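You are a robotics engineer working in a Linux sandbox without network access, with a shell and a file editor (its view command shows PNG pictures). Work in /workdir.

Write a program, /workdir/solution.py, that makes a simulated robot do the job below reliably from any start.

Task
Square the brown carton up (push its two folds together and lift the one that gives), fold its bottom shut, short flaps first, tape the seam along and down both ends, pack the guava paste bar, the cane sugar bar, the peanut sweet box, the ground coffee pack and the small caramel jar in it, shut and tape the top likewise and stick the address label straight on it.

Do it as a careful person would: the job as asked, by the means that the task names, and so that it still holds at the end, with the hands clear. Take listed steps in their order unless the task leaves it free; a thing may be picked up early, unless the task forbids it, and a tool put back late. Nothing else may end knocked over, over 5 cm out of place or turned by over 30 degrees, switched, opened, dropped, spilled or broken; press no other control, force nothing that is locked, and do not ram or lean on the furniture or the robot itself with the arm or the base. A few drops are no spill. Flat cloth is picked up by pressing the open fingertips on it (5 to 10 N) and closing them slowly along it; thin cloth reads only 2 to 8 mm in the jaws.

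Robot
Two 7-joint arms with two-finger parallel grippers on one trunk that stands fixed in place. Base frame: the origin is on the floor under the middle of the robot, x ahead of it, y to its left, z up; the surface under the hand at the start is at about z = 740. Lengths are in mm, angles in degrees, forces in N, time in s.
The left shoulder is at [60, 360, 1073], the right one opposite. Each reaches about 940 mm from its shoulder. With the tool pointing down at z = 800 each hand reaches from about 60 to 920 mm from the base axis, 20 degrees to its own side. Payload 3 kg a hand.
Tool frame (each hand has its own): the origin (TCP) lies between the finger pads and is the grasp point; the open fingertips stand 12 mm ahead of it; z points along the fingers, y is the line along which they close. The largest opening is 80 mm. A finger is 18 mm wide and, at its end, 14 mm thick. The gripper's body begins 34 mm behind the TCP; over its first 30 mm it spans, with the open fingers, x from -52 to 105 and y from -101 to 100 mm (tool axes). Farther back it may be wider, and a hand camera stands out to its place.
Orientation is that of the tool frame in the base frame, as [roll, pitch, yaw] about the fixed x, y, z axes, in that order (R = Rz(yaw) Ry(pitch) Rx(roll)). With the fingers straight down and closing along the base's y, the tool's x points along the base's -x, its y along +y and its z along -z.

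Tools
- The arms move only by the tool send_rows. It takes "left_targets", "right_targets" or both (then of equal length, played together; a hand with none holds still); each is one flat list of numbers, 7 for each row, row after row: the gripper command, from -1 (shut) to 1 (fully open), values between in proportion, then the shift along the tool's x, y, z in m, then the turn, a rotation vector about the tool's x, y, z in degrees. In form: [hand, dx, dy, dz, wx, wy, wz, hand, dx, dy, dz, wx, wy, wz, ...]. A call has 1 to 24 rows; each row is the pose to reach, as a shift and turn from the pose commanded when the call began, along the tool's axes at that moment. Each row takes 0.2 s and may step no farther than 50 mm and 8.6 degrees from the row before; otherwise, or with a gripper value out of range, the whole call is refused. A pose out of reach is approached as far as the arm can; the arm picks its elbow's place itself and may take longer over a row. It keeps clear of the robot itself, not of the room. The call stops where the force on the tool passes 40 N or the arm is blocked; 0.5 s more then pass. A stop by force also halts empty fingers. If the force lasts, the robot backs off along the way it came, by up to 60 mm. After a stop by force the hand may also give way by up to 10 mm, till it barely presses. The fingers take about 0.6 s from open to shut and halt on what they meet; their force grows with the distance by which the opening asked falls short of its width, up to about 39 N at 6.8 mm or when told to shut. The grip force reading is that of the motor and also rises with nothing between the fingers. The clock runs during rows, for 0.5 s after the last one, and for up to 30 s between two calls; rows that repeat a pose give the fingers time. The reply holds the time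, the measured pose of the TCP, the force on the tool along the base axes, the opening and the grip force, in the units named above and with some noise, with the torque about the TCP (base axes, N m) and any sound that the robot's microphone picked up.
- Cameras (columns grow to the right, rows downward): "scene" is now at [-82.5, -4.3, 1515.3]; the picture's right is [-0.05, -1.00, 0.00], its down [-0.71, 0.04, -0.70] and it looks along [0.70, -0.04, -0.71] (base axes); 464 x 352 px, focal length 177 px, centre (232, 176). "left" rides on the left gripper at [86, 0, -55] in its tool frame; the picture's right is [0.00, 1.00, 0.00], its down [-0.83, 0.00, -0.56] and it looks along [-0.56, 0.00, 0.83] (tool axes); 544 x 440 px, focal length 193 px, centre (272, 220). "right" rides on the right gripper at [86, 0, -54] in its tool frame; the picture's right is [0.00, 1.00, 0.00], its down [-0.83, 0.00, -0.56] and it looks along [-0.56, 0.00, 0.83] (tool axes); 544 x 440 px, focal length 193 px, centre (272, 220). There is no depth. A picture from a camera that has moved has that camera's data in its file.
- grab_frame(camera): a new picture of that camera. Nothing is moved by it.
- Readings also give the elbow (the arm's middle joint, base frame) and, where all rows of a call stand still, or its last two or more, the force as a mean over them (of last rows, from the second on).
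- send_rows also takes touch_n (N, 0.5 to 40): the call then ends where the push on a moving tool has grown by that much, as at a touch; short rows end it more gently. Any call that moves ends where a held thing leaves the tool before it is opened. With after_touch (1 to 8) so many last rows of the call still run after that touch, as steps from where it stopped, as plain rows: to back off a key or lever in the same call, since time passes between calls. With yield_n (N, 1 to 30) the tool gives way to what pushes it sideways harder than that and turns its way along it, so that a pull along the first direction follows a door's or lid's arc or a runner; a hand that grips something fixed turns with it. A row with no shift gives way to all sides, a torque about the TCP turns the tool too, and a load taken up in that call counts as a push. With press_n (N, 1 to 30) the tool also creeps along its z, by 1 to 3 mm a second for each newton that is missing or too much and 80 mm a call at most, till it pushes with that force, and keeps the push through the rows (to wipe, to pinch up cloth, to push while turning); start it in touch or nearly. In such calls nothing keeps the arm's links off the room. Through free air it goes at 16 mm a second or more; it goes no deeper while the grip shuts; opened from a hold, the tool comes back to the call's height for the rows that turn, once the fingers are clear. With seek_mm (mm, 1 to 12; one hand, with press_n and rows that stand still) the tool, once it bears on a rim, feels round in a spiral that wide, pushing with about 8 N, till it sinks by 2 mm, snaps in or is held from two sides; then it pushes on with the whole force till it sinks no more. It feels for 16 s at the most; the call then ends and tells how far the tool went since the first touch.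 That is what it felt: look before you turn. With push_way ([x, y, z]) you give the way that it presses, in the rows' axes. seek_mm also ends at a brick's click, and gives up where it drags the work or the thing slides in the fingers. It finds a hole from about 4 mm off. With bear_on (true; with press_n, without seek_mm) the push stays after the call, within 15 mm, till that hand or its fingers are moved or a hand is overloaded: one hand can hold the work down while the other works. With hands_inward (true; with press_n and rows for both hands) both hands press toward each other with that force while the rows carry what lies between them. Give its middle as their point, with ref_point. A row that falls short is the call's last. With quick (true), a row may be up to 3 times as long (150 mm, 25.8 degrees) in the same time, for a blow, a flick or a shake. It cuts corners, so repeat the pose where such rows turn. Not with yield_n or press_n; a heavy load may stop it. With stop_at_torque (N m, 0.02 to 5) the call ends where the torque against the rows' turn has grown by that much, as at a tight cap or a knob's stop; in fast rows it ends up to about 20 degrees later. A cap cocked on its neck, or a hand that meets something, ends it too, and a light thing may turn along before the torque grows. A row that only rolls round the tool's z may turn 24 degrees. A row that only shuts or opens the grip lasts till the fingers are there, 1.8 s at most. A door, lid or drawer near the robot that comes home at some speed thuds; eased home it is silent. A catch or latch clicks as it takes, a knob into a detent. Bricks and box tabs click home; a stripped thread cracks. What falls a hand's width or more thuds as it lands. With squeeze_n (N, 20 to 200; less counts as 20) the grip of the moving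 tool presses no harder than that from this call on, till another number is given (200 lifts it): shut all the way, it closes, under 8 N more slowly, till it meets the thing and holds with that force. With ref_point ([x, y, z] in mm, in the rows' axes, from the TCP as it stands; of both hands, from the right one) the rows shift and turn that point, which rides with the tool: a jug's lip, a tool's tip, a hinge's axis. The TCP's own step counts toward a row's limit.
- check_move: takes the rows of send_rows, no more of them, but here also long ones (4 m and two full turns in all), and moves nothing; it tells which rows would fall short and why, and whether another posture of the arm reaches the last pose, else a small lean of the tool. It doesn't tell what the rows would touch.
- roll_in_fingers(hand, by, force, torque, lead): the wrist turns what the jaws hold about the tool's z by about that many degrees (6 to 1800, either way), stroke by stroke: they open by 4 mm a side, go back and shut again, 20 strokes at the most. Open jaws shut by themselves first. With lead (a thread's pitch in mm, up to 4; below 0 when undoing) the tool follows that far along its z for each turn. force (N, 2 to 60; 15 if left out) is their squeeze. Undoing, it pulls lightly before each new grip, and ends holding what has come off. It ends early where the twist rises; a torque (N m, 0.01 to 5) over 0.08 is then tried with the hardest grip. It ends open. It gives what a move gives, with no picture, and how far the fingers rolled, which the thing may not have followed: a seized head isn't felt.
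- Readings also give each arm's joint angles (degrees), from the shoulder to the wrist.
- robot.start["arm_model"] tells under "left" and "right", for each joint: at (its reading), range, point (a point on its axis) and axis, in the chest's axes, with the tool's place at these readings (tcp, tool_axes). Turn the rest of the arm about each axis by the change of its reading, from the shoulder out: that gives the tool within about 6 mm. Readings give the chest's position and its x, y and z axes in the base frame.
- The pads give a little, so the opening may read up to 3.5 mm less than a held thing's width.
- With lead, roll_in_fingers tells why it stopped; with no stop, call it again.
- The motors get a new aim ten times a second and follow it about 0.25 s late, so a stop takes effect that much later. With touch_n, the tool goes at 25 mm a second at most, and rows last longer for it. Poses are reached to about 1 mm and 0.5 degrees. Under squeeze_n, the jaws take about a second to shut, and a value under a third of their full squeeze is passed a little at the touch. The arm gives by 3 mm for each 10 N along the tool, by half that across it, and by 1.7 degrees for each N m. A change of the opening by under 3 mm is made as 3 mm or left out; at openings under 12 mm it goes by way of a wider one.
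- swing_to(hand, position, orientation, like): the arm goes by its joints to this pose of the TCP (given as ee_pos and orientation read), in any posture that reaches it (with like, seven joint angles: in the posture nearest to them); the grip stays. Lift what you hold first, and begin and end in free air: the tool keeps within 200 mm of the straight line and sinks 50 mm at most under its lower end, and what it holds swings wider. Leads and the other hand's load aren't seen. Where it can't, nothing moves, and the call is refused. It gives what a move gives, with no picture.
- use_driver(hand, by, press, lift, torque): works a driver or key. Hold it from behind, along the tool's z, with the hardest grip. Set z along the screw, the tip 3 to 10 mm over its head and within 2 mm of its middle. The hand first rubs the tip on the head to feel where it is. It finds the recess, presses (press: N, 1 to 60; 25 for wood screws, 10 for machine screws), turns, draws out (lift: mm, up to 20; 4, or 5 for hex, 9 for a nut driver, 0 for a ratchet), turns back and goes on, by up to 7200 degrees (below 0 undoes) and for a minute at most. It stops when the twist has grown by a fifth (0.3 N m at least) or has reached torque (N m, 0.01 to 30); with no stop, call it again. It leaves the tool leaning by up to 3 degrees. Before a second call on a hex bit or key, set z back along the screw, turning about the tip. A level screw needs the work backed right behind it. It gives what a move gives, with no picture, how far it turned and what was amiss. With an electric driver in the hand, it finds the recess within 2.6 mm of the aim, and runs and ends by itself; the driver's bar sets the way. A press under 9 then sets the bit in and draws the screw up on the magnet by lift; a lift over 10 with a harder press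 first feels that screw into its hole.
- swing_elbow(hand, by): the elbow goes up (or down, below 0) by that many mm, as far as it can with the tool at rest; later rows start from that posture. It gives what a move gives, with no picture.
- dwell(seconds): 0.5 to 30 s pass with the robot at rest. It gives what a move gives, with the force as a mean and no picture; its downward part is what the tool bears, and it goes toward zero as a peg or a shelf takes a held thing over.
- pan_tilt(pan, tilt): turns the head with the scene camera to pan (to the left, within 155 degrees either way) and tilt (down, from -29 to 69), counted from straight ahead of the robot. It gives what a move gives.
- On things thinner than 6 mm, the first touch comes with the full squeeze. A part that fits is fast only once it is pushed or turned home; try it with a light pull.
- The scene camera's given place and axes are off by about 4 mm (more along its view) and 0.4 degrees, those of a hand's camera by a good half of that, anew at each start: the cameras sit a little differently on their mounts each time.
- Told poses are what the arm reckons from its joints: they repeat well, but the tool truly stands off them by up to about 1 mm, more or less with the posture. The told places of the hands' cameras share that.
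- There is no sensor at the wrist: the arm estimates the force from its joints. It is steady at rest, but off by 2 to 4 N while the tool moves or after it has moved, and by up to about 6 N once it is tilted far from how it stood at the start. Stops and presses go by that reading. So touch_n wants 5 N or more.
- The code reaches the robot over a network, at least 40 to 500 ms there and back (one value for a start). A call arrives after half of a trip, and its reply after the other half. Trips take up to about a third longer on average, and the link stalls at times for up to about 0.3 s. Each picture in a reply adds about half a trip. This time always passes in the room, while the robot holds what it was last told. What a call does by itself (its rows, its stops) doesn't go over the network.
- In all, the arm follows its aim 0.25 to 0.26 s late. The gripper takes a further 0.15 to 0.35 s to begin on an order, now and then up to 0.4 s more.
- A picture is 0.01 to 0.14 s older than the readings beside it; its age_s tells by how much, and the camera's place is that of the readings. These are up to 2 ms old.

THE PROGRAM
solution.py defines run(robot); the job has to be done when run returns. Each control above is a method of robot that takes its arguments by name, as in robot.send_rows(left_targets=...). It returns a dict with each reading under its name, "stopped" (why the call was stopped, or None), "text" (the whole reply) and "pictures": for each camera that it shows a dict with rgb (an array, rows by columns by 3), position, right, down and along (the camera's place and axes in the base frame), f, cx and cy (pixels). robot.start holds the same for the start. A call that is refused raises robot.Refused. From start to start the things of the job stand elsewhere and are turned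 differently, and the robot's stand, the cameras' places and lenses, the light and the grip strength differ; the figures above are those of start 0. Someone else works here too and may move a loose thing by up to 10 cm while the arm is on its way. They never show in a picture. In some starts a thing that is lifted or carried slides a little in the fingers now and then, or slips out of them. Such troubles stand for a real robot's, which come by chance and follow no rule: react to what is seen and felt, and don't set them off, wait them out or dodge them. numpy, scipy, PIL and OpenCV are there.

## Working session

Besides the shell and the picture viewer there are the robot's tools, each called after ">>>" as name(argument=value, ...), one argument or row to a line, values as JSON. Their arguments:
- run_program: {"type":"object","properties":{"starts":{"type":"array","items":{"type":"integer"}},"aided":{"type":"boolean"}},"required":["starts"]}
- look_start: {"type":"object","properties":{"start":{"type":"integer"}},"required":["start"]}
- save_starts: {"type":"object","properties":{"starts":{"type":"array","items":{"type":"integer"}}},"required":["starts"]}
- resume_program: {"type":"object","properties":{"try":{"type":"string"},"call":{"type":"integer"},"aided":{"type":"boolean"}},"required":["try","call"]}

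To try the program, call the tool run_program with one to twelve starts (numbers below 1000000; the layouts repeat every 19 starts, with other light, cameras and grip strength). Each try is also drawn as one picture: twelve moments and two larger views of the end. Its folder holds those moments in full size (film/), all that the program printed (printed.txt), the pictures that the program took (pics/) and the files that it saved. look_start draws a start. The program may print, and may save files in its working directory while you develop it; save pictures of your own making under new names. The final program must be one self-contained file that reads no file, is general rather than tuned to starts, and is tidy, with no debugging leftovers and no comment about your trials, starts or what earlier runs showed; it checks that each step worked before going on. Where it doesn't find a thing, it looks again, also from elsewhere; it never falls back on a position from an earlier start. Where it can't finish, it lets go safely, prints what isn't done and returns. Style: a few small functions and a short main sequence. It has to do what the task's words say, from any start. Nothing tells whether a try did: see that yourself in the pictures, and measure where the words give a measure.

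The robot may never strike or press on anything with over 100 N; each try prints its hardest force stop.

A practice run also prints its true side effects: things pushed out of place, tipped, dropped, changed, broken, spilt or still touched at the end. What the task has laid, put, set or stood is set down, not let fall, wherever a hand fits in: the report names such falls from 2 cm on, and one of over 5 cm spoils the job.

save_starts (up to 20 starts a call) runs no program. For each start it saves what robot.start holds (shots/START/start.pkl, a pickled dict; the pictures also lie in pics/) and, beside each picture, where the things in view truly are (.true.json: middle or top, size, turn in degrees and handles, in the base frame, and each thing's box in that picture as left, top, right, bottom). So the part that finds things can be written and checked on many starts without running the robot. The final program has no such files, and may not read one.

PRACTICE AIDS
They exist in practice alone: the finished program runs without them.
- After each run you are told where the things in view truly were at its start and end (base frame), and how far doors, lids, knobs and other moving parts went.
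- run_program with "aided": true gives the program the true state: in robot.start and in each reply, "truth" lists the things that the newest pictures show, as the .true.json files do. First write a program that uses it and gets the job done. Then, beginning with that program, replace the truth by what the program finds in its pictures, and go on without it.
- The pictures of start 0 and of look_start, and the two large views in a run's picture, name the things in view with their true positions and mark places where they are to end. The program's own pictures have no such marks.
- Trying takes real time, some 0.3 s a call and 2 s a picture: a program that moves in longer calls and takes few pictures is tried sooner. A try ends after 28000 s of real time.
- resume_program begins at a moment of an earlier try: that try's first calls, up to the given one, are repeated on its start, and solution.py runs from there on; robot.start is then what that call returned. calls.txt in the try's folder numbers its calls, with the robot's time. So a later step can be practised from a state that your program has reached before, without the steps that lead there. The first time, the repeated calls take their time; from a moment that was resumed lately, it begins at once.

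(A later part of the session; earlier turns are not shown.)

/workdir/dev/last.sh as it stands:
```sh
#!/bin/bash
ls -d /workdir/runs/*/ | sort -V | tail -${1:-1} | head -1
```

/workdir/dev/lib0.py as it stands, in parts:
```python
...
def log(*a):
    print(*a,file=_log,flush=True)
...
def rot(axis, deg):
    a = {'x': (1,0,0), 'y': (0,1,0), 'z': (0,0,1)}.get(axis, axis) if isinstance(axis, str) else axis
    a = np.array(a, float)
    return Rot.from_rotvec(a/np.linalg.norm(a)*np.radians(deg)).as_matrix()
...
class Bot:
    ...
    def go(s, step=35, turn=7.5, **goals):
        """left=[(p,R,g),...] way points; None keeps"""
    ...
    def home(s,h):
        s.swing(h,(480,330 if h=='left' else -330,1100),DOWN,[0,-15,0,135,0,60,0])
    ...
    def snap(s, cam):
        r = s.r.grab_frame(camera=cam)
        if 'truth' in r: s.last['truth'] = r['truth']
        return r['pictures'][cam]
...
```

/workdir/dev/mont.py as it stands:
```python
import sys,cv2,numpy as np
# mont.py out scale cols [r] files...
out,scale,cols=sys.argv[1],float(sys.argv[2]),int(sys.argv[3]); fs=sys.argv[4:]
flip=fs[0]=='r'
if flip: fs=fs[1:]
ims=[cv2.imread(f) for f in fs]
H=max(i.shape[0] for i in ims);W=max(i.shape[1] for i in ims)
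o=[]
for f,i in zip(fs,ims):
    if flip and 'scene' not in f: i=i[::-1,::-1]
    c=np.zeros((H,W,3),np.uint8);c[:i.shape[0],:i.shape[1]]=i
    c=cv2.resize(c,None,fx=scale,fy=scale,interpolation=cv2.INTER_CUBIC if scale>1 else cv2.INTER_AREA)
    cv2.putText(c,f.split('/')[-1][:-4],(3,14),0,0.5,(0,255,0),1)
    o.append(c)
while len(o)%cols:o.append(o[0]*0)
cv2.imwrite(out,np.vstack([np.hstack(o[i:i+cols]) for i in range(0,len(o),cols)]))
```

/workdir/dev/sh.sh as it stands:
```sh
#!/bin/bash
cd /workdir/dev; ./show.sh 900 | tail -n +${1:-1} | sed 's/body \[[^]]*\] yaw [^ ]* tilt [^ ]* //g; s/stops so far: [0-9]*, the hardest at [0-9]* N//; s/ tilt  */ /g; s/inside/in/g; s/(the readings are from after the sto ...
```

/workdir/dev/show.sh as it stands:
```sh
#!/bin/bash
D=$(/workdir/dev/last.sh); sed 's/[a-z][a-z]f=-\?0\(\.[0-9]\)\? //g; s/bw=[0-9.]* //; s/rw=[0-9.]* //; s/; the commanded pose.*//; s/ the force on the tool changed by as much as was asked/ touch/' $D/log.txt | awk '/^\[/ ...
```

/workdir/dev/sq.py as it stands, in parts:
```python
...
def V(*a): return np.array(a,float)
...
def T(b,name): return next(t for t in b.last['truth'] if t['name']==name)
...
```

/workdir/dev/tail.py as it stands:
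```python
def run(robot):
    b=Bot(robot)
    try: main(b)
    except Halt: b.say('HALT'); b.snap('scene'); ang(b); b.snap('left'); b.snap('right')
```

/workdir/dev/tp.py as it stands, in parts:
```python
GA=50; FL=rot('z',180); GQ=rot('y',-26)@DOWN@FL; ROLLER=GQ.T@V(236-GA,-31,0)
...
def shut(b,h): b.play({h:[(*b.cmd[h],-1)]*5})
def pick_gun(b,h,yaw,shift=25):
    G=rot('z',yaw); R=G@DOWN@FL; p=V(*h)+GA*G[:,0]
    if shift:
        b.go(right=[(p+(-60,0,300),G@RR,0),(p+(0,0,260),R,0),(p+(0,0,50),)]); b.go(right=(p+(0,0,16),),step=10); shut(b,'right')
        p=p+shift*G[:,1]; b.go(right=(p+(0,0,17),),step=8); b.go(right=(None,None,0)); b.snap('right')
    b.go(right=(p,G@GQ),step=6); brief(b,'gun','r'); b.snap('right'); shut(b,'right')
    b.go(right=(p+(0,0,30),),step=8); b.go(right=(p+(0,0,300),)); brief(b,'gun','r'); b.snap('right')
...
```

```bash
cd /workdir/dev; ./sh.sh | sed 's/| [bl]bf.* in /| /'; D=$(./last.sh); tail -n 3 $D/calls.txt; python3 mont.py /tmp/m.png 1 3 $(ls $D/pics/*.png | tail -n 3)
```

```text
!! ['stopped in row 21 (right hand): the held thing left the tool
[HALT] t=198.7 stop=stopped in row 21 (right hand): the held thing left the tool
 l [479.9, 330.0, 1099.7] [179.9, 0.1, -179.8] F [1.2, 1.1, 1.6] T [-0.1, 0.06, 0.07] w 50.0 0.1 q [2, -23, 2, 139, 0, 65, 4] err [ 0.1 0.3 -0.1]
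 r [784.7, -288.7, 1126.9] [172.9, 64.0, -140.2] F [-1.4, -0.1, -1.3] T [0.07, -0.41, 0.1] w 0.0 18.5 q [3, 16, -4, 103, 84, 43, -102] err [0. 0. 0.]
 ['heard: thud', 'stopped in row 21 (right hand): the held thing left the tool | [626.0, -36.0, 921.0] yaw 136.0 
88 199.0 s grab_frame
89 199.3 s grab_frame
90 199.7 s grab_frame
```

View /tmp/m.png

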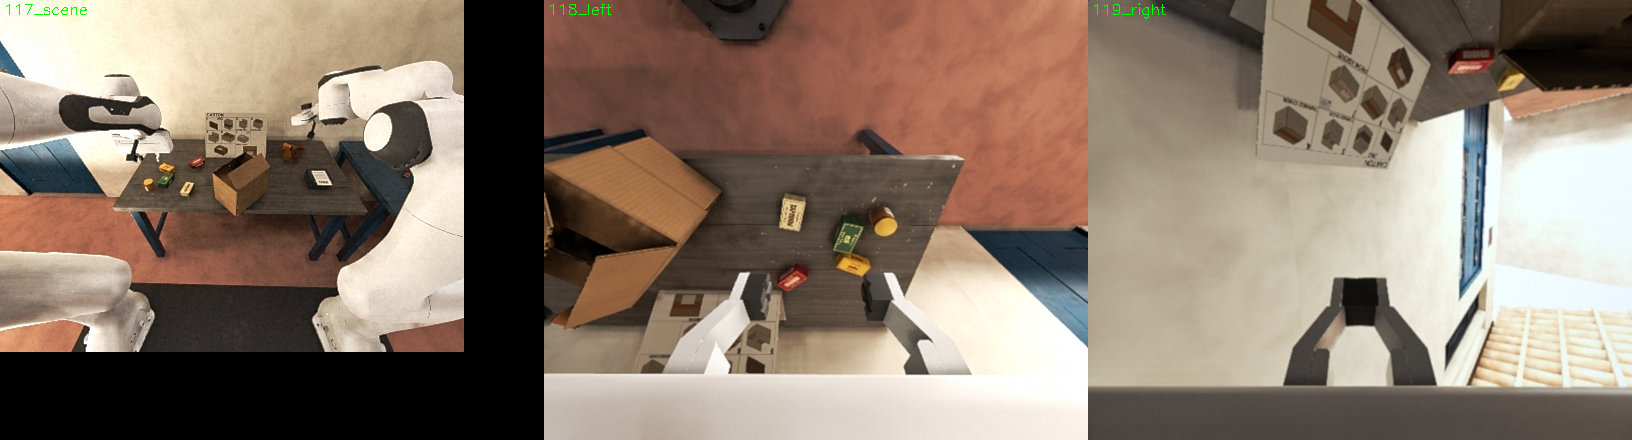

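```bash
cd /workdir/dev
cp e8.py e8tape.py
cat > e10.py <<'E'
STRICT=False
def main(b):
    b.home('right'); b.snap('scene'); first=True; ev=[]
    for k in range(40):
        if first or b.last['right_width']<15:
            if not first:
                b.go(right=(b.cmd['right'][0]+(0,0,200),None,0)); b.snap('right'); b.snap('scene')
            try: t=T(b,'red tape gun')
            except StopIteration: log('lost'); return
            h=V(*t['handles'][0]); log('gun',h,t['yaw'],t.get('tilt'))
            G=rot('z',t['yaw']); p=h+GA*G[:,0]
            if first: pick_gun(b,h,t['yaw'],25); p=p+25*G[:,1]
            else: b.go(right=[(p+(0,0,100),G@GQ,0),(p,)],step=15); shut(b,'right')
            b.go(right=(p+(0,0,50),)); first=False; R=b.cmd['right'][1]; last=None
        b.go(right=[(p+(0,0,110),),(p+(-70,0,110),),(p+(-70,0,50),),(p+(0,0,50),)],step=25)
        im=b.snap('right')['rgb'].astype(int); m=(im[...,0]>1.7*im[...,1])&(im[...,0]>1.7*im[...,2]); m[245:]=0; c=np.argwhere(m).mean(0) if m.any() else V(0,0)
        if last is None or np.abs(c-last).max()>1.5 or b.last['stopped']: log(k,b.last['t'],c,b.last['right_width'],b.last['right_finger_force'],b.last['stopped'])
        last=c
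    log('end',b.last['t'])
E
./mk.sh lib0.py sq.py fl.py tp.py e10.py tail.py
```

```text
built
```

>>> run_program(
  starts=[17,36,0,1,2,3],
  aided=true,
)

```text
start 17: the program ran to its end; ended at 185 s after 102 calls; force stops 0; side effects: yard tape gun is still touched; picture: runs/061_start17/film.png
truly, at the start (base frame, mm): guava paste bar middle [888.0, 256.0, 756.0], turned 135.0 degrees; brown carton inside top [665.0, 75.0, 828.0], turned -90.0 degrees; cane sugar bar middle [648.0, 271.0, 754.0], turned -12.0 degrees; peanut sweet box middle [821.0, 438.0, 757.0], turned -116.0 degrees; ground coffee pack middle [712.0, 410.0, 759.0], turned -14.0 degrees; small caramel jar middle [658.0, 490.0, 770.0], turned -168.0 degrees; address label middle [695.0, -485.0, 815.0], turned -90.0 degrees; brown carton back wall middle [710.0, -95.0, 752.0], turned to 178.0 degrees (shut 90.0, open 0.0); brown carton back bottom flap middle [616.0, -95.0, 752.0], turned to 0.0 degrees (shut 90.0, open 0.0); brown carton back top flap middle [804.0, -95.0, 752.0], turned to 0.0 degrees (shut 90.0, open 0.0); brown carton left bottom flap middle [620.0, 110.0, 749.0], turned to 0.0 degrees (shut 90.0, open 0.0); red tape gun middle [724.0, -316.0, 769.0], turned 2.0 degrees; brown carton front bottom flap middle [616.0, 75.0, 742.0], turned to 0.0 degrees (shut 90.0, open 0.0); brown carton left wall middle [710.0, 110.0, 749.0], turned to 2.0 degrees (shut 90.0, open 0.0); brown carton front top flap middle [804.0, 75.0, 742.0], turned to 0.0 degrees (shut 90.0, open 0.0)
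truly, at the end (base frame, mm): guava paste bar middle [888.0, 256.0, 756.0], turned 135.0 degrees; brown carton inside top [665.0, 75.0, 828.0], turned -90.0 degrees; cane sugar bar middle [648.0, 271.0, 754.0], turned -12.0 degrees; peanut sweet box middle [821.0, 438.0, 757.0], turned -116.0 degrees; ground coffee pack middle [712.0, 410.0, 759.0], turned -14.0 degrees; small caramel jar middle [658.0, 490.0, 770.0], turned -168.0 degrees; address label middle [695.0, -485.0, 815.0], turned -90.0 degrees; red tape gun middle [656.0, -338.0, 814.0], turned -2.0 degrees; label feeder middle [721.0, -485.0, 777.0], turned -90.0 degrees; brown carton right bottom flap middle [620.0, -130.0, 745.0], turned to -0.0 degrees (shut 90.0, open 0.0); brown carton back bottom flap middle [616.0, -95.0, 752.0], turned to 0.0 degrees (shut 90.0, open 0.0); brown carton back wall middle [710.0, -95.0, 752.0], turned to 178.0 degrees (shut 90.0, open 0.0); brown carton back top flap middle [804.0, -95.0, 752.0], turned to 0.0 degrees (shut 90.0, open 0.0); brown carton left bottom flap middle [620.0, 110.0, 749.0], turned to 0.0 degrees (shut 90.0, open 0.0); brown carton front bottom flap middle [616.0, 75.0, 742.0], turned to 0.0 degrees (shut 90.0, open 0.0); brown carton left wall middle [710.0, 110.0, 749.0], turned to 2.0 degrees (shut 90.0, open 0.0)
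truly, parts that move: brown carton back wall turns from 90 (shut) to 0 (open) degrees: 178 at the start, 178 to 178 on the way, 178 at the end; brown carton back bottom flap turns from 90 (shut) to 0 (open) degrees: 0 at the start, 0 to 0 on the way, 0 at the end; brown carton back top flap turns from 90 (shut) to 0 (open) degrees: 0 at the start, 0 to 0 on the way, 0 at the end; brown carton left bottom flap turns from 90 (shut) to 0 (open) degrees: 0 at the start, 0 to 0 on the way, 0 at the end; brown carton front bottom flap turns from 90 (shut) to 0 (open) degrees: 0 at the start, 0 to 0 on the way, 0 at the end; brown carton left wall turns from 90 (shut) to 0 (open) degrees: 2 at the start, 2 to 2 on the way, 2 at the end; brown carton front top flap turns from 90 (shut) to 0 (open) degrees: 0 at the start, 0 to 0 on the way, 0 at the end; brown carton right bottom flap turns from 90 (shut) to 0 (open) degrees: -0 at the start, -0 to -0 on the way, -0 at the end

start 36: the program ran to its end; ended at 167 s after 96 calls; force stops 0; side effects: yard tape gun is still touched; picture: runs/061_start36/film.png
truly, at the start (base frame, mm): brown carton middle [710.0, 75.0, 742.0], turned -90.0 degrees; guava paste bar middle [888.0, 256.0, 756.0], turned 135.0 degrees; brown carton inside top [665.0, 75.0, 828.0], turned -90.0 degrees; cane sugar bar middle [648.0, 271.0, 754.0], turned -12.0 degrees; peanut sweet box middle [821.0, 438.0, 757.0], turned -116.0 degrees; ground coffee pack middle [712.0, 410.0, 759.0], turned -14.0 degrees; small caramel jar middle [658.0, 490.0, 770.0], turned -168.0 degrees; address label middle [695.0, -485.0, 815.0], turned -90.0 degrees; brown carton back bottom flap middle [616.0, -95.0, 752.0], turned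 to 0.0 degrees (shut 90.0, open 0.0); brown carton back wall middle [710.0, -95.0, 752.0], turned to 178.0 degrees (shut 90.0, open 0.0); red tape gun middle [724.0, -316.0, 769.0], turned 2.0 degrees; brown carton front bottom flap middle [616.0, 75.0, 742.0], turned to 0.0 degrees (shut 90.0, open 0.0); brown carton back top flap middle [804.0, -95.0, 752.0], turned to 0.0 degrees (shut 90.0, open 0.0); brown carton left bottom flap middle [620.0, 110.0, 749.0], turned to 0.0 degrees (shut 90.0, open 0.0)
truly, at the end (base frame, mm): brown carton middle [710.0, 75.0, 742.0], turned -90.0 degrees; guava paste bar middle [888.0, 256.0, 756.0], turned 135.0 degrees; brown carton inside top [665.0, 75.0, 828.0], turned -90.0 degrees; cane sugar bar middle [648.0, 271.0, 754.0], turned -12.0 degrees; peanut sweet box middle [821.0, 438.0, 757.0], turned -116.0 degrees; ground coffee pack middle [712.0, 410.0, 759.0], turned -14.0 degrees; small caramel jar middle [658.0, 490.0, 770.0], turned -168.0 degrees; address label middle [695.0, -485.0, 815.0], turned -90.0 degrees; red tape gun middle [725.0, -290.0, 817.0], turned 2.0 degrees; label feeder middle [721.0, -485.0, 777.0], turned -90.0 degrees; brown carton right bottom flap middle [620.0, -130.0, 745.0], turned to -0.0 degrees (shut 90.0, open 0.0); brown carton back wall middle [710.0, -95.0, 752.0], turned to 178.0 degrees (shut 90.0, open 0.0); brown carton back bottom flap middle [616.0, -95.0, 752.0], turned to 0.0 degrees (shut 90.0, open 0.0); brown carton back top flap middle [804.0, -95.0, 752.0], turned to 0.0 degrees (shut 90.0, open 0.0); brown carton front bottom flap middle [616.0, 75.0, 742.0], turned to 0.0 degrees (shut 90.0, open 0.0); brown carton left wall middle [710.0, 110.0, 749.0], turned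 to 2.0 degrees (shut 90.0, open 0.0)
truly, parts that move: brown carton back bottom flap turns from 90 (shut) to 0 (open) degrees: 0 at the start, 0 to 0 on the way, 0 at the end; brown carton back wall turns from 90 (shut) to 0 (open) degrees: 178 at the start, 178 to 178 on the way, 178 at the end; brown carton front bottom flap turns from 90 (shut) to 0 (open) degrees: 0 at the start, 0 to 0 on the way, 0 at the end; brown carton back top flap turns from 90 (shut) to 0 (open) degrees: 0 at the start, 0 to 0 on the way, 0 at the end; brown carton left bottom flap turns from 90 (shut) to 0 (open) degrees: 0 at the start, 0 to 0 on the way, 0 at the end; brown carton front top flap turns from 90 (shut) to 0 (open) degrees: 0 at the start, 0 to 0 on the way, 0 at the end; brown carton left wall turns from 90 (shut) to 0 (open) degrees: 2 at the start, 2 to 2 on the way, 2 at the end; brown carton right bottom flap turns from 90 (shut) to 0 (open) degrees: -0 at the start, -0 to -0 on the way, -0 at the end

start 0: the program ran to its end; ended at 173 s after 96 calls; force stops 0; side effects: yard tape gun is still touched; picture: runs/061_start0/film.png
truly, at the start (base frame, mm): guava paste bar middle [575.0, 258.0, 756.0], turned -54.0 degrees; brown carton inside top [665.0, 75.0, 828.0], turned -90.0 degrees; cane sugar bar middle [755.0, 309.0, 754.0], turned -83.0 degrees; peanut sweet box middle [847.0, 295.0, 757.0], turned 52.0 degrees; ground coffee pack middle [794.0, 488.0, 759.0], turned 75.0 degrees; small caramel jar middle [665.0, 386.0, 770.0], turned -84.0 degrees; address label middle [695.0, -485.0, 815.0], turned -90.0 degrees; brown carton back bottom flap middle [616.0, -95.0, 752.0], turned to 0.0 degrees (shut 90.0, open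 0.0); brown carton right bottom flap middle [620.0, -130.0, 745.0], turned to -0.0 degrees (shut 90.0, open 0.0); brown carton back wall middle [710.0, -95.0, 752.0], turned to 178.0 degrees (shut 90.0, open 0.0); brown carton front bottom flap middle [616.0, 75.0, 742.0], turned to 0.0 degrees (shut 90.0, open 0.0); brown carton left bottom flap middle [620.0, 110.0, 749.0], turned to 0.0 degrees (shut 90.0, open 0.0); brown carton left wall middle [710.0, 110.0, 749.0], turned to 2.0 degrees (shut 90.0, open 0.0); brown carton back top flap middle [804.0, -95.0, 752.0], turned to 0.0 degrees (shut 90.0, open 0.0); red tape gun middle [724.0, -316.0, 769.0], turned 2.0 degrees; brown carton front top flap middle [804.0, 75.0, 742.0], turned to 0.0 degrees (shut 90.0, open 0.0)
truly, at the end (base frame, mm): guava paste bar middle [575.0, 258.0, 756.0], turned -54.0 degrees; brown carton inside top [665.0, 75.0, 828.0], turned -90.0 degrees; cane sugar bar middle [755.0, 309.0, 754.0], turned -83.0 degrees; peanut sweet box middle [847.0, 295.0, 757.0], turned 52.0 degrees; ground coffee pack middle [794.0, 488.0, 759.0], turned 75.0 degrees; small caramel jar middle [665.0, 386.0, 770.0], turned -84.0 degrees; address label middle [695.0, -485.0, 815.0], turned -90.0 degrees; red tape gun middle [725.0, -291.0, 819.0], turned 2.0 degrees; label feeder middle [721.0, -485.0, 777.0], turned -90.0 degrees; brown carton right bottom flap middle [620.0, -130.0, 745.0], turned to -0.0 degrees (shut 90.0, open 0.0); brown carton back wall middle [710.0, -95.0, 752.0], turned to 178.0 degrees (shut 90.0, open 0.0); brown carton back bottom flap middle [616.0, -95.0, 752.0], turned to 0.0 degrees (shut 90.0, open 0.0); brown carton back top flap middle [804.0, -95.0, 752.0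], turned to 0.0 degrees (shut 90.0, open 0.0); brown carton left bottom flap middle [620.0, 110.0, 749.0], turned to 0.0 degrees (shut 90.0, open 0.0); brown carton front bottom flap middle [616.0, 75.0, 742.0], turned to 0.0 degrees (shut 90.0, open 0.0); brown carton left wall middle [710.0, 110.0, 749.0], turned to 2.0 degrees (shut 90.0, open 0.0)
truly, parts that move: brown carton back bottom flap turns from 90 (shut) to 0 (open) degrees: 0 at the start, 0 to 0 on the way, 0 at the end; brown carton right bottom flap turns from 90 (shut) to 0 (open) degrees: -0 at the start, -0 to -0 on the way, -0 at the end; brown carton back wall turns from 90 (shut) to 0 (open) degrees: 178 at the start, 178 to 178 on the way, 178 at the end; brown carton front bottom flap turns from 90 (shut) to 0 (open) degrees: 0 at the start, 0 to 0 on the way, 0 at the end; brown carton left bottom flap turns from 90 (shut) to 0 (open) degrees: 0 at the start, 0 to 0 on the way, 0 at the end; brown carton left wall turns from 90 (shut) to 0 (open) degrees: 2 at the start, 2 to 2 on the way, 2 at the end; brown carton back top flap turns from 90 (shut) to 0 (open) degrees: 0 at the start, 0 to 0 on the way, 0 at the end; brown carton front top flap turns from 90 (shut) to 0 (open) degrees: 0 at the start, 0 to 0 on the way, 0 at the end

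start 1: the program ran to its end; ended at 2 s after 2 calls; force stops 0; side effects: none; picture: runs/061_start1/film.png
truly, at the start (base frame, mm): brown carton middle [677.0, 43.0, 742.0], turned -84.0 degrees; guava paste bar middle [700.0, 299.0, 756.0], turned 13.0 degrees; brown carton inside top [632.0, 38.0, 828.0], turned -84.0 degrees; cane sugar bar middle [581.0, 307.0, 754.0], turned 30.0 degrees; peanut sweet box middle [703.0, 540.0, 757.0], turned 98.0 degrees; ground coffee pack middle [857.0, 242.0, 759.0], turned 94.0 degrees; small caramel jar middle [581.0, 513.0, 770.0], turned -90.0 degrees; address label middle [728.0, -510.0, 815.0], turned -105.0 degrees; brown carton back bottom flap middle [600.0, -136.0, 752.0], turned to 0.0 degrees (shut 90.0, open 0.0); brown carton back wall middle [694.0, -127.0, 752.0], turned to 178.0 degrees (shut 90.0, open 0.0); brown carton front bottom flap middle [583.0, 33.0, 742.0], turned to 0.0 degrees (shut 90.0, open 0.0); brown carton left bottom flap middle [584.0, 69.0, 749.0], turned to 0.0 degrees (shut 90.0, open 0.0); brown carton back top flap middle [787.0, -117.0, 752.0], turned to 0.0 degrees (shut 90.0, open 0.0); brown carton left wall middle [673.0, 77.0, 749.0], turned to 2.0 degrees (shut 90.0, open 0.0); red tape gun middle [803.0, -305.0, 769.0], turned -5.0 degrees; brown carton front top flap middle [770.0, 52.0, 742.0], turned to 0.0 degrees (shut 90.0, open 0.0)
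truly, at the end (base frame, mm): brown carton middle [677.0, 43.0, 742.0], turned -84.0 degrees; guava paste bar middle [700.0, 299.0, 756.0], turned 13.0 degrees; brown carton inside top [632.0, 38.0, 828.0], turned -84.0 degrees; cane sugar bar middle [581.0, 307.0, 754.0], turned 30.0 degrees; peanut sweet box middle [703.0, 540.0, 757.0], turned 98.0 degrees; ground coffee pack middle [857.0, 242.0, 759.0], turned 94.0 degrees; small caramel jar middle [581.0, 513.0, 770.0], turned -90.0 degrees; address label middle [728.0, -510.0, 815.0], turned -105.0 degrees; brown carton back bottom flap middle [600.0, -136.0, 752.0], turned to 0.0 degrees (shut 90.0, open 0.0); brown carton left bottom flap middle [584.0, 69.0, 749.0], turned to 0.0 degrees (shut 90.0, open 0.0); brown carton left wall middle [673.0, 77.0, 749.0], turned to 2.0 degrees (shut 90.0, open 0.0)
truly, parts that move: brown carton back bottom flap turns from 90 (shut) to 0 (open) degrees: 0 at the start, 0 to 0 on the way, 0 at the end; brown carton back wall turns from 90 (shut) to 0 (open) degrees: 178 at the start, 178 to 178 on the way, 178 at the end; brown carton front bottom flap turns from 90 (shut) to 0 (open) degrees: 0 at the start, 0 to 0 on the way, 0 at the end; brown carton left bottom flap turns from 90 (shut) to 0 (open) degrees: 0 at the start, 0 to 0 on the way, 0 at the end; brown carton back top flap turns from 90 (shut) to 0 (open) degrees: 0 at the start, 0 to 0 on the way, 0 at the end; brown carton left wall turns from 90 (shut) to 0 (open) degrees: 2 at the start, 2 to 2 on the way, 2 at the end; brown carton front top flap turns from 90 (shut) to 0 (open) degrees: 0 at the start, 0 to 0 on the way, 0 at the end

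start 2: the program ran to its end; ended at 156 s after 102 calls; force stops 0; side effects: yard tape gun is still touched; picture: runs/061_start2/film.png
truly, at the start (base frame, mm): brown carton middle [710.0, -25.0, 742.0], turned -90.0 degrees; guava paste bar middle [610.0, 180.0, 756.0], turned -88.0 degrees; brown carton inside top [665.0, -25.0, 828.0], turned -90.0 degrees; cane sugar bar middle [729.0, 157.0, 754.0], turned 79.0 degrees; peanut sweet box middle [841.0, 340.0, 757.0], turned -168.0 degrees; ground coffee pack middle [698.0, 369.0, 759.0], turned -10.0 degrees; small caramel jar middle [868.0, 136.0, 770.0], turned -170.0 degrees; address label middle [695.0, -585.0, 815.0], turned -90.0 degrees; brown carton left bottom flap middle [620.0, 10.0, 749.0], turned to 0.0 degrees (shut 90.0, open 0.0); brown carton left wall middle [710.0, 10.0, 749.0], turned to 2.0 degrees (shut 90.0, open 0.0); brown carton back bottom flap middle [616.0, -195.0, 752.0], turned to 0.0 degrees (shut 90.0, open 0.0); brown carton front bottom flap middle [616.0, -25.0, 742.0], turned to 0.0 degrees (shut 90.0, open 0.0); brown carton left top flap middle [800.0, 10.0, 749.0], turned to 0.0 degrees (shut 90.0, open 0.0); brown carton back wall middle [710.0, -195.0, 752.0], turned to 178.0 degrees (shut 90.0, open 0.0); brown carton front top flap middle [804.0, -25.0, 742.0], turned to 0.0 degrees (shut 90.0, open 0.0)
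truly, at the end (base frame, mm): brown carton middle [710.0, -25.0, 742.0], turned -90.0 degrees; guava paste bar middle [610.0, 180.0, 756.0], turned -88.0 degrees; brown carton inside top [665.0, -25.0, 828.0], turned -90.0 degrees; cane sugar bar middle [729.0, 157.0, 754.0], turned 79.0 degrees; peanut sweet box middle [841.0, 340.0, 757.0], turned -168.0 degrees; ground coffee pack middle [698.0, 369.0, 759.0], turned -10.0 degrees; small caramel jar middle [868.0, 136.0, 770.0], turned -170.0 degrees; address label middle [695.0, -585.0, 815.0], turned -90.0 degrees; red tape gun middle [700.0, -418.0, 817.0], turned -4.0 degrees; label feeder middle [721.0, -585.0, 777.0], turned -90.0 degrees; brown carton right bottom flap middle [620.0, -230.0, 745.0], turned to -0.0 degrees (shut 90.0, open 0.0); brown carton back bottom flap middle [616.0, -195.0, 752.0], turned to 0.0 degrees (shut 90.0, open 0.0); brown carton back wall middle [710.0, -195.0, 752.0], turned to 178.0 degrees (shut 90.0, open 0.0); brown carton back top flap middle [804.0, -195.0, 752.0], turned to 0.0 degrees (shut 90.0, open 0.0); brown carton left bottom flap middle [620.0, 10.0, 749.0], turned to 0.0 degrees (shut 90.0, open 0.0); brown carton left wall middle [710.0, 10.0, 749.0], turned to 2.0 degrees (shut 90.0, open 0.0)
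truly, parts that move: brown carton left bottom flap turns from 90 (shut) to 0 (open) degrees: 0 at the start, 0 to 0 on the way, 0 at the end; brown carton left wall turns from 90 (shut) to 0 (open) degrees: 2 at the start, 2 to 2 on the way, 2 at the end; brown carton back bottom flap turns from 90 (shut) to 0 (open) degrees: 0 at the start, 0 to 0 on the way, 0 at the end; brown carton front bottom flap turns from 90 (shut) to 0 (open) degrees: 0 at the start, 0 to 0 on the way, 0 at the end; brown carton left top flap turns from 90 (shut) to 0 (open) degrees: 0 at the start, 0 to 0 on the way, 0 at the end; brown carton back wall turns from 90 (shut) to 0 (open) degrees: 178 at the start, 178 to 178 on the way, 178 at the end; brown carton front top flap turns from 90 (shut) to 0 (open) degrees: 0 at the start, 0 to 0 on the way, 0 at the end; brown carton back top flap turns from 90 (shut) to 0 (open) degrees: 0 at the start, 0 to 0 on the way, 0 at the end

start 3: the program ran to its end; ended at 154 s after 102 calls; force stops 1, the hardest at 40 N; side effects: yard tape gun is still touched; picture: runs/061_start3/film.png
truly, at the start (base frame, mm): brown carton middle [710.0, 25.0, 742.0], turned -90.0 degrees; guava paste bar middle [640.0, 247.0, 756.0], turned 70.0 degrees; brown carton inside top [665.0, 25.0, 828.0], turned -90.0 degrees; cane sugar bar middle [889.0, 184.0, 754.0], turned 103.0 degrees; peanut sweet box middle [727.0, 263.0, 757.0], turned 109.0 degrees; ground coffee pack middle [784.0, 404.0, 759.0], turned -85.0 degrees; small caramel jar middle [615.0, 386.0, 770.0], turned -27.0 degrees; address label middle [695.0, -535.0, 815.0], turned -90.0 degrees; brown carton back bottom flap middle [616.0, -145.0, 752.0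], turned to 0.0 degrees (shut 90.0, open 0.0); red tape gun middle [724.0, -366.0, 769.0], turned 2.0 degrees; brown carton back wall middle [710.0, -145.0, 752.0], turned to 178.0 degrees (shut 90.0, open 0.0); brown carton back top flap middle [804.0, -145.0, 752.0], turned to 0.0 degrees (shut 90.0, open 0.0); label feeder middle [721.0, -535.0, 777.0], turned -90.0 degrees; brown carton front bottom flap middle [616.0, 25.0, 742.0], turned to 0.0 degrees (shut 90.0, open 0.0); brown carton left bottom flap middle [620.0, 60.0, 749.0], turned to 0.0 degrees (shut 90.0, open 0.0); brown carton left wall middle [710.0, 60.0, 749.0], turned to 2.0 degrees (shut 90.0, open 0.0)
truly, at the end (base frame, mm): brown carton middle [710.0, 25.0, 742.0], turned -90.0 degrees; guava paste bar middle [640.0, 247.0, 756.0], turned 70.0 degrees; brown carton inside top [665.0, 25.0, 828.0], turned -90.0 degrees; cane sugar bar middle [889.0, 184.0, 754.0], turned 103.0 degrees; peanut sweet box middle [727.0, 263.0, 757.0], turned 109.0 degrees; ground coffee pack middle [784.0, 404.0, 759.0], turned -85.0 degrees; small caramel jar middle [615.0, 386.0, 770.0], turned -27.0 degrees; address label middle [695.0, -535.0, 815.0], turned -90.0 degrees; red tape gun middle [728.0, -383.0, 790.0], turned 9.0 degrees; label feeder middle [721.0, -535.0, 777.0], turned -90.0 degrees; brown carton right wall middle [710.0, -180.0, 745.0], turned to 2.0 degrees (shut 90.0, open 0.0); brown carton right bottom flap middle [620.0, -180.0, 745.0], turned to -0.0 degrees (shut 90.0, open 0.0); brown carton right top flap middle [800.0, -180.0, 745.0], turned to -0.0 degrees (shut 90.0, open 0.0); brown carton back wall middle [710.0, -145.0, 752.0], turned to 178.0 degrees (shut 90.0, open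 0.0); brown carton back bottom flap middle [616.0, -145.0, 752.0], turned to 0.0 degrees (shut 90.0, open 0.0); brown carton back top flap middle [804.0, -145.0, 752.0], turned to 0.0 degrees (shut 90.0, open 0.0)
truly, parts that move: brown carton back bottom flap turns from 90 (shut) to 0 (open) degrees: 0 at the start, 0 to 0 on the way, 0 at the end; brown carton back wall turns from 90 (shut) to 0 (open) degrees: 178 at the start, 178 to 178 on the way, 178 at the end; brown carton back top flap turns from 90 (shut) to 0 (open) degrees: 0 at the start, 0 to 0 on the way, 0 at the end; brown carton front bottom flap turns from 90 (shut) to 0 (open) degrees: 0 at the start, 0 to 0 on the way, 0 at the end; brown carton left bottom flap turns from 90 (shut) to 0 (open) degrees: 0 at the start, 0 to 0 on the way, 0 at the end; brown carton left wall turns from 90 (shut) to 0 (open) degrees: 2 at the start, 2 to 2 on the way, 2 at the end; brown carton left top flap turns from 90 (shut) to 0 (open) degrees: 0 at the start, 0 to 0 on the way, 0 at the end; brown carton front top flap turns from 90 (shut) to 0 (open) degrees: 0 at the start, 0 to 0 on the way, 0 at the end
```

```bash
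cd /workdir/runs; for d in $(ls -d */ | sort -V | tail -6); do echo == $d; grep -v '^\[gun' $d/log.txt | cut -c1-160; done
```

```text
== 061_start0/
gun [ 631. -337.  769.] 2.0 0
0 32.4 [ 98.3 188.1] 21.8 38.6 None
1 36.0 [ 98.5 193.8] 21.8 38.6 None
2 39.7 [ 97.7 191.7] 21.8 39.3 None
7 57.6 [ 97.9 195.3] 21.8 38.9 None
9 64.7 [ 97.9 194.7] 21.8 39.1 None
14 82.5 [ 98.1 195.7] 21.8 38.5 None
15 86.0 [ 97.8 193.4] 21.8 39.0 None
18 96.8 [ 98.  196.4] 21.8 39.2 None
19 100.5 [ 98.4 188.7] 21.8 38.8 None
20 104.8 [ 97.  193.1] 21.8 39.1 None
21 108.4 [ 98.1 190.4] 21.8 39.0 None
24 119.0 [ 97.5 194.7] 21.8 38.9 None
25 122.6 [ 97.5 190.2] 21.8 39.1 None
27 129.7 [ 97.6 187.5] 21.8 39.1 None
28 133.2 [ 97.6 189.5] 21.8 38.8 None
29 136.8 [ 97.7 187.4] 21.8 38.8 None
33 151.0 [ 97.3 186.5] 21.8 39.3 None
34 154.5 [ 97.5 188. ] 21.8 38.9 None
37 165.2 [ 96.9 186.7] 21.8 39.4 None
end 172.3
== 061_start1/
lost
== 061_start2/
gun [ 631. -437.  769.] 2.0 0
0 27.1 [ 99.8 205.5] 21.9 30.1 None
!! ['stopped in row 4 (right hand): the held thing left the tool; the commanded pose is now the measured one'] {'right': array([ 672.4, -410. ,  877.6])}
32 124.3 [172.4 276.1] 0.0 23.0 stopped in row 4 (right hand): the held thing left the tool; the commanded pose is now the measured one
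gun [ 606. -428.  769.] -4.0 0
33 137.4 [102.6 188.6] 21.9 30.8 None
38 152.8 [104.3 192.3] 21.9 29.6 None
39 155.9 [104.4 190.3] 21.9 30.2 None
end 155.9
== 061_start3/
gun [ 631. -387.  769.] 2.0 0
!! ['stopped in row 5 (right hand): the held thing left the tool; the commanded pose is now the measured one'] {'right': array([ 679.9, -361.5,  954.4])}
0 25.7 [137.  288.3] 0.0 25.8 None
gun [ 641. -414.  769.] 9.0 0
!! ['stopped in row 18 (right hand): the force on the tool passed its limit at 40 N (the readings are from after the stop); the commanded pose is now the measur
1 37.7 [130.7 207.3] 21.9 34.1 None
3 43.8 [132.7 208.3] 21.9 34.1 None
6 52.9 [135.  210.3] 21.9 34.0 None
10 65.1 [139.1 214.9] 21.9 34.3 None
21 98.6 [138.1 212.9] 21.9 34.5 None
23 104.7 [139.  212.1] 21.9 33.7 None
25 110.8 [142. 214.] 21.9 33.8 None
28 120.0 [137.5 211.9] 21.9 33.8 None
31 129.8 [136.3 212.1] 21.9 34.5 None
end 154.2
== 061_start17/
gun [ 631. -337.  769.] 2.0 0
!! ['stopped in row 5 (right hand): the held thing left the tool; the commanded pose is now the measured one'] {'right': array([ 680.5, -310.3,  942.1])}
0 32.1 [209.5 302.7] 0.0 18.8 None
gun [ 562. -352.  769.] -2.0 0
1 46.9 [108.  206.2] 21.9 24.2 None
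4 57.6 [107.4 207.9] 21.9 24.0 None
5 61.1 [105.5 210. ] 21.9 24.2 None
end 184.3
== 061_start36/
gun [ 631. -337.  769.] 2.0 0
0 31.3 [107.6 210.9] 21.9 30.1 None
end 166.2
```

```bash
cd /workdir/dev; ./mk.sh lib0.py sq.py fl.py tp.py e8.py tail.py
```

```text
built
```

>>> resume_program(
  try="055_start17",
  call=86,
  aided=true,
)

```text
start 17: the program ran to its end; ended at 262 s after 28 calls; force stops 0; side effects: sweets carton front bottom is still touched; yard tape gun is still touched; picture: runs/062_start17/film.png
truly, at the start (base frame, mm): guava paste bar middle [888.0, 256.0, 756.0], turned 135.0 degrees; brown carton inside top [665.0, 75.0, 828.0], turned -90.0 degrees; cane sugar bar middle [648.0, 271.0, 754.0], turned -12.0 degrees; peanut sweet box middle [821.0, 438.0, 757.0], turned -116.0 degrees; ground coffee pack middle [712.0, 410.0, 759.0], turned -14.0 degrees; small caramel jar middle [658.0, 490.0, 770.0], turned -168.0 degrees; address label middle [695.0, -485.0, 815.0], turned -90.0 degrees; brown carton back wall middle [710.0, -95.0, 752.0], turned to 178.0 degrees (shut 90.0, open 0.0); brown carton back bottom flap middle [616.0, -95.0, 752.0], turned to 0.0 degrees (shut 90.0, open 0.0); brown carton back top flap middle [804.0, -95.0, 752.0], turned to 0.0 degrees (shut 90.0, open 0.0); brown carton left bottom flap middle [620.0, 110.0, 749.0], turned to 0.0 degrees (shut 90.0, open 0.0); red tape gun middle [724.0, -316.0, 769.0], turned 2.0 degrees; brown carton front bottom flap middle [616.0, 75.0, 742.0], turned to 0.0 degrees (shut 90.0, open 0.0); brown carton left wall middle [710.0, 110.0, 749.0], turned to 2.0 degrees (shut 90.0, open 0.0); brown carton front top flap middle [804.0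, 75.0, 742.0], turned to 0.0 degrees (shut 90.0, open 0.0)
truly, at the end (base frame, mm): brown carton middle [688.0, 26.0, 876.0], turned 136.0 degrees; guava paste bar middle [888.0, 256.0, 756.0], turned 135.0 degrees; brown carton inside top [628.0, -36.0, 921.0], turned 136.0 degrees; cane sugar bar middle [648.0, 271.0, 754.0], turned -12.0 degrees; peanut sweet box middle [821.0, 438.0, 757.0], turned -116.0 degrees; ground coffee pack middle [712.0, 410.0, 759.0], turned -14.0 degrees; small caramel jar middle [658.0, 490.0, 770.0], turned -168.0 degrees; address label middle [695.0, -485.0, 815.0], turned -90.0 degrees; brown carton front bottom flap middle [658.0, -5.0, 927.0], turned to 90.3 degrees (shut 90.0, open 0.0); red tape gun middle [441.0, 142.0, 967.0], turned -44.0 degrees; brown carton back bottom flap middle [593.0, -63.0, 927.0], turned to 90.2 degrees (shut 90.0, open 0.0); brown carton front top flap middle [687.0, 25.0, 783.0], turned to 1.6 degrees (shut 90.0, open 0.0); brown carton back wall middle [563.0, -94.0, 876.0], turned to 92.3 degrees (shut 90.0, open 0.0); brown carton right wall middle [537.0, 50.0, 876.0], turned to 87.7 degrees (shut 90.0, open 0.0); brown carton right top flap middle [537.0, 50.0, 787.0], turned to -0.0 degrees (shut 90.0, open 0.0); brown carton back top flap middle [563.0, -94.0, 783.0], turned to 0.5 degrees (shut 90.0, open 0.0)
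truly, parts that move: brown carton back wall turns from 90 (shut) to 0 (open) degrees: 178 at the start, 92.2 to 178 on the way, 92.3 at the end; brown carton back bottom flap turns from 90 (shut) to 0 (open) degrees: 0 at the start, 0 to 90.3 on the way, 90.2 at the end; brown carton back top flap turns from 90 (shut) to 0 (open) degrees: 0 at the start, 0 to 0.5 on the way, 0.5 at the end; brown carton left bottom flap turns from 90 (shut) to 0 (open) degrees: 0 at the start, 0 to 90 on the way, 90 at the end; brown carton front bottom flap turns from 90 (shut) to 0 (open) degrees: 0 at the start, 0 to 90.3 on the way, 90.3 at the end; brown carton left wall turns from 90 (shut) to 0 (open) degrees: 2 at the start, 2 to 87.8 on the way, 87.7 at the end; brown carton front top flap turns from 90 (shut) to 0 (open) degrees: 0 at the start, 0 to 1.6 on the way, 1.6 at the end; brown carton right wall turns from 90 (shut) to 0 (open) degrees: 87.8 at the start, 87.7 to 87.8 on the way, 87.7 at the end
```

```bash
cd /workdir/dev; ./sh.sh | sed 's/| [bl]bf.* in /| /'; D=$(./last.sh); tail -n 3 $D/calls.txt; python3 mont.py /tmp/m.png 1 3 $(ls $D/pics/*.png | tail -n 3)
```

```text
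[q] [ 2 -23 2 139 1 65 4] [ -6 49 0 66 85 72 -48]
[q] [ 2 -23 2 139 1 65 4] [-38 64 59 68 34 50 -36]
[h1] 209.9 l:F[ 0 1 12] [574 15 950] r:F[ 0 0 -5] [ 878 -279 1057] | [626.0, -36.0, 921.0] yaw 136.0 
[hold] 212.7 l:F[-4 4 23] [574 15 942] r:F[ 0 0 -5] [ 878 -279 1057] | [626.0, -36.0, 921.0] yaw 136.0 
[q] [ 21 18 13 119 -4 34 -8] [-38 64 59 68 34 50 -36]
[near] 215.3 roller [149.2 -0.1 -50.1] F [-0.9 -1.5 -4.2] T [ 0.1 -0.6 -0. ] L [-5.5 0.4 22.8] 21.9 [] | [626.0, -36.0, 921.0] yaw 136.0 
[q] [ 21 18 13 119 -4 34 -8] [-39 72 58 74 36 44 -47]
!! ["stopped in row 8 (right hand): touch
[touch] 217.5 roller [135.3 -0.6 -49.7] F [-0.1 -0.2 -4.5] T [ 0.3 -0.5 0.2] L [-5.4 0.2 22.9] 21.9 ['heard: rip'] | [626.0, -36.0, 921.0] yaw 136.0 
[press] 219.1 roller [135.3 0.7 -51.4] F [ 6.4 -0.9 -2.9] T [ 0.1 -0.7 -0.1] L [-5.7 0.3 23. ] 21.9 [] | [626.0, -36.0, 921.0] yaw 136.0 
[up] 222.9 roller [133.8 0.2 -1.9] F [ 5.1 -2.2 -4. ] T [-0. -0.8 0.1] L [-6.1 0.1 24.7] 22.4 ['heard: rip, rip'] | [626.0, -36.0, 921.0] yaw 136.0 
[corner] 226.0 roller [116.4 0.3 11. ] F [-1.1 -0.3 -2.4] T [ 0.2 -0. -0. ] L [-4.9 0.7 24.2] 21.9 ['heard: rip'] | [626.0, -36.0, 921.0] yaw 136.0 
[elbow] [303.9, -571.1, 1123.1] [-56. 80. 87. 102. -50. 22. -6.] None []
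[el] 228.5 roller [117.7 0.4 10.9] F [-0.9 -0.6 -2. ] T [-0. -0.2 -0.1] L [-5.8 0.5 24.6] 21.9 [] | [626.0, -36.0, 921.0] yaw 136.0 
[corner] 230.5 roller [103.8 -0.9 10.9] F [ 0.5 -1.3 1.6] T [0.3 0.4 0.1] L [-4.4 0.4 24.1] 21.9 ['heard: rip'] | [626.0, -36.0, 921.0] yaw 136.0 
[elbow] [299.8, -575.1, 1125.1] [-57. 81. 91. 108. -82. 24. 12.] None []
[el] 231.9 roller [104.7 -1.5 10.6] F [ 0.3 -0.6 3.1] T [0.1 0.2 0.2] L [-5.1 0.7 24.5] 21.9 [] | [626.0, -36.0, 921.0] yaw 136.0 
[top] 234.8 roller [30.7 0.1 11.2] F [ 1.3 -0.7 12.7] T [ 0.3 0.2 -0. ] L [-4.3 0.4 24.3] 21.9 ['heard: rip, rip'] | [626.0, -36.0, 921.0] yaw 136.0 
[q] [ 21 18 13 119 -4 34 -8] [ -56 70 90 117 -106 21 39]
[left up] 237.4 roller [30.7 0.4 11.3] F [ 1.1 -0.7 13.1] T [ 0.3 0.3 -0.1] L [-0.1 -0.1 0.3] 21.9 [] | [626.0, -36.0, 921.0] yaw 136.0 
[left side] 243.7 roller [30. 0.3 11.2] F [ 2.4 1.4 13.8] T [0.1 0.2 0.2] L [-2.4 0.5 4.6] 21.9 [] | [626.0, -36.0, 921.0] yaw 136.0 
[q] [ 6 49 26 70 9 74 -112] [ -56 70 90 117 -106 21 39]
[hold] 246.1 roller [30.1 0.6 11.2] F [ 2.4 1.8 13.1] T [0.1 0.2 0.2] L [-8.3 -0.4 20.2] 21.9 [] | [627.0, -36.0, 921.0] yaw 136.0 
[top] 249.0 roller [-33.4 1. 11.5] F [ 2.4 0.1 21.5] T [ 0.2 -0.6 0.3] L [-8. 0.1 19.8] 22.1 ['heard: rip, rip'] | [627.0, -36.0, 921.0] yaw 136.0 
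[q] [ 6 49 26 70 9 74 -112] [ -53 65 96 125 -124 32 55]
[top] 252.2 roller [-103.7 0.8 2.7] F [2.3 0.3 2.3] T [ 0.5 -0.5 0.1] L [-7.9 -0.1 20.4] 24.6 ['heard: rip, rip'] | [627.0, -36.0, 921.0] yaw 136.0 
[q] [ 6 49 26 70 9 74 -112] [ -43 56 98 131 -132 49 63]
[corner] 254.5 roller [-128.3 -1.2 4.2] F [-0.1 0.1 -3.7] T [ 0.1 0.2 -0.1] L [-8.3 0.1 20.8] 21.9 ['heard: rip'] | [627.0, -35.0, 921.0] yaw 136.0 
[q] [ 6 49 26 70 9 74 -112] [ -31 45 94 132 -133 62 62]
[corner] 256.7 roller [-130.6 0.6 -0.5] F [ 0.8 -0.2 -3.8] T [0.2 0.1 0.1] L [-6.6 0.8 20. ] 21.9 [] | [627.0, -36.0, 921.0] yaw 136.0 
[q] [ 6 49 26 70 9 74 -112] [ -14 39 82 132 -136 74 60]
[down] 258.8 roller [-130.1 -0.5 -24.4] F [-2.4 1.6 -4.7] T [0.2 0.3 0.1] L [-4.5 0.4 19.5] 21.9 ['heard: rip'] | [627.0, -36.0, 921.0] yaw 136.0 
[q] [ 6 49 26 70 9 74 -112] [ 0 40 70 131 -141 83 58]
[down] 260.6 roller [-129.9 -1. -50.5] F [-2.7 1. -4. ] T [0. 0.2 0.2] L [-3.6 -0.1 19.3] 21.9 [] | [628.0, -36.0, 921.0] yaw 136.0 
[q] [ 6 49 26 70 9 74 -112] [ 2 43 67 131 -143 85 59]
 gun h [-3. 0.2 0.3] c [-2.5 -4.1 -0.2] -44.0 90 24.0
112 260.8 s grab_frame
113 261.2 s grab_frame
114 261.6 s grab_frame
```

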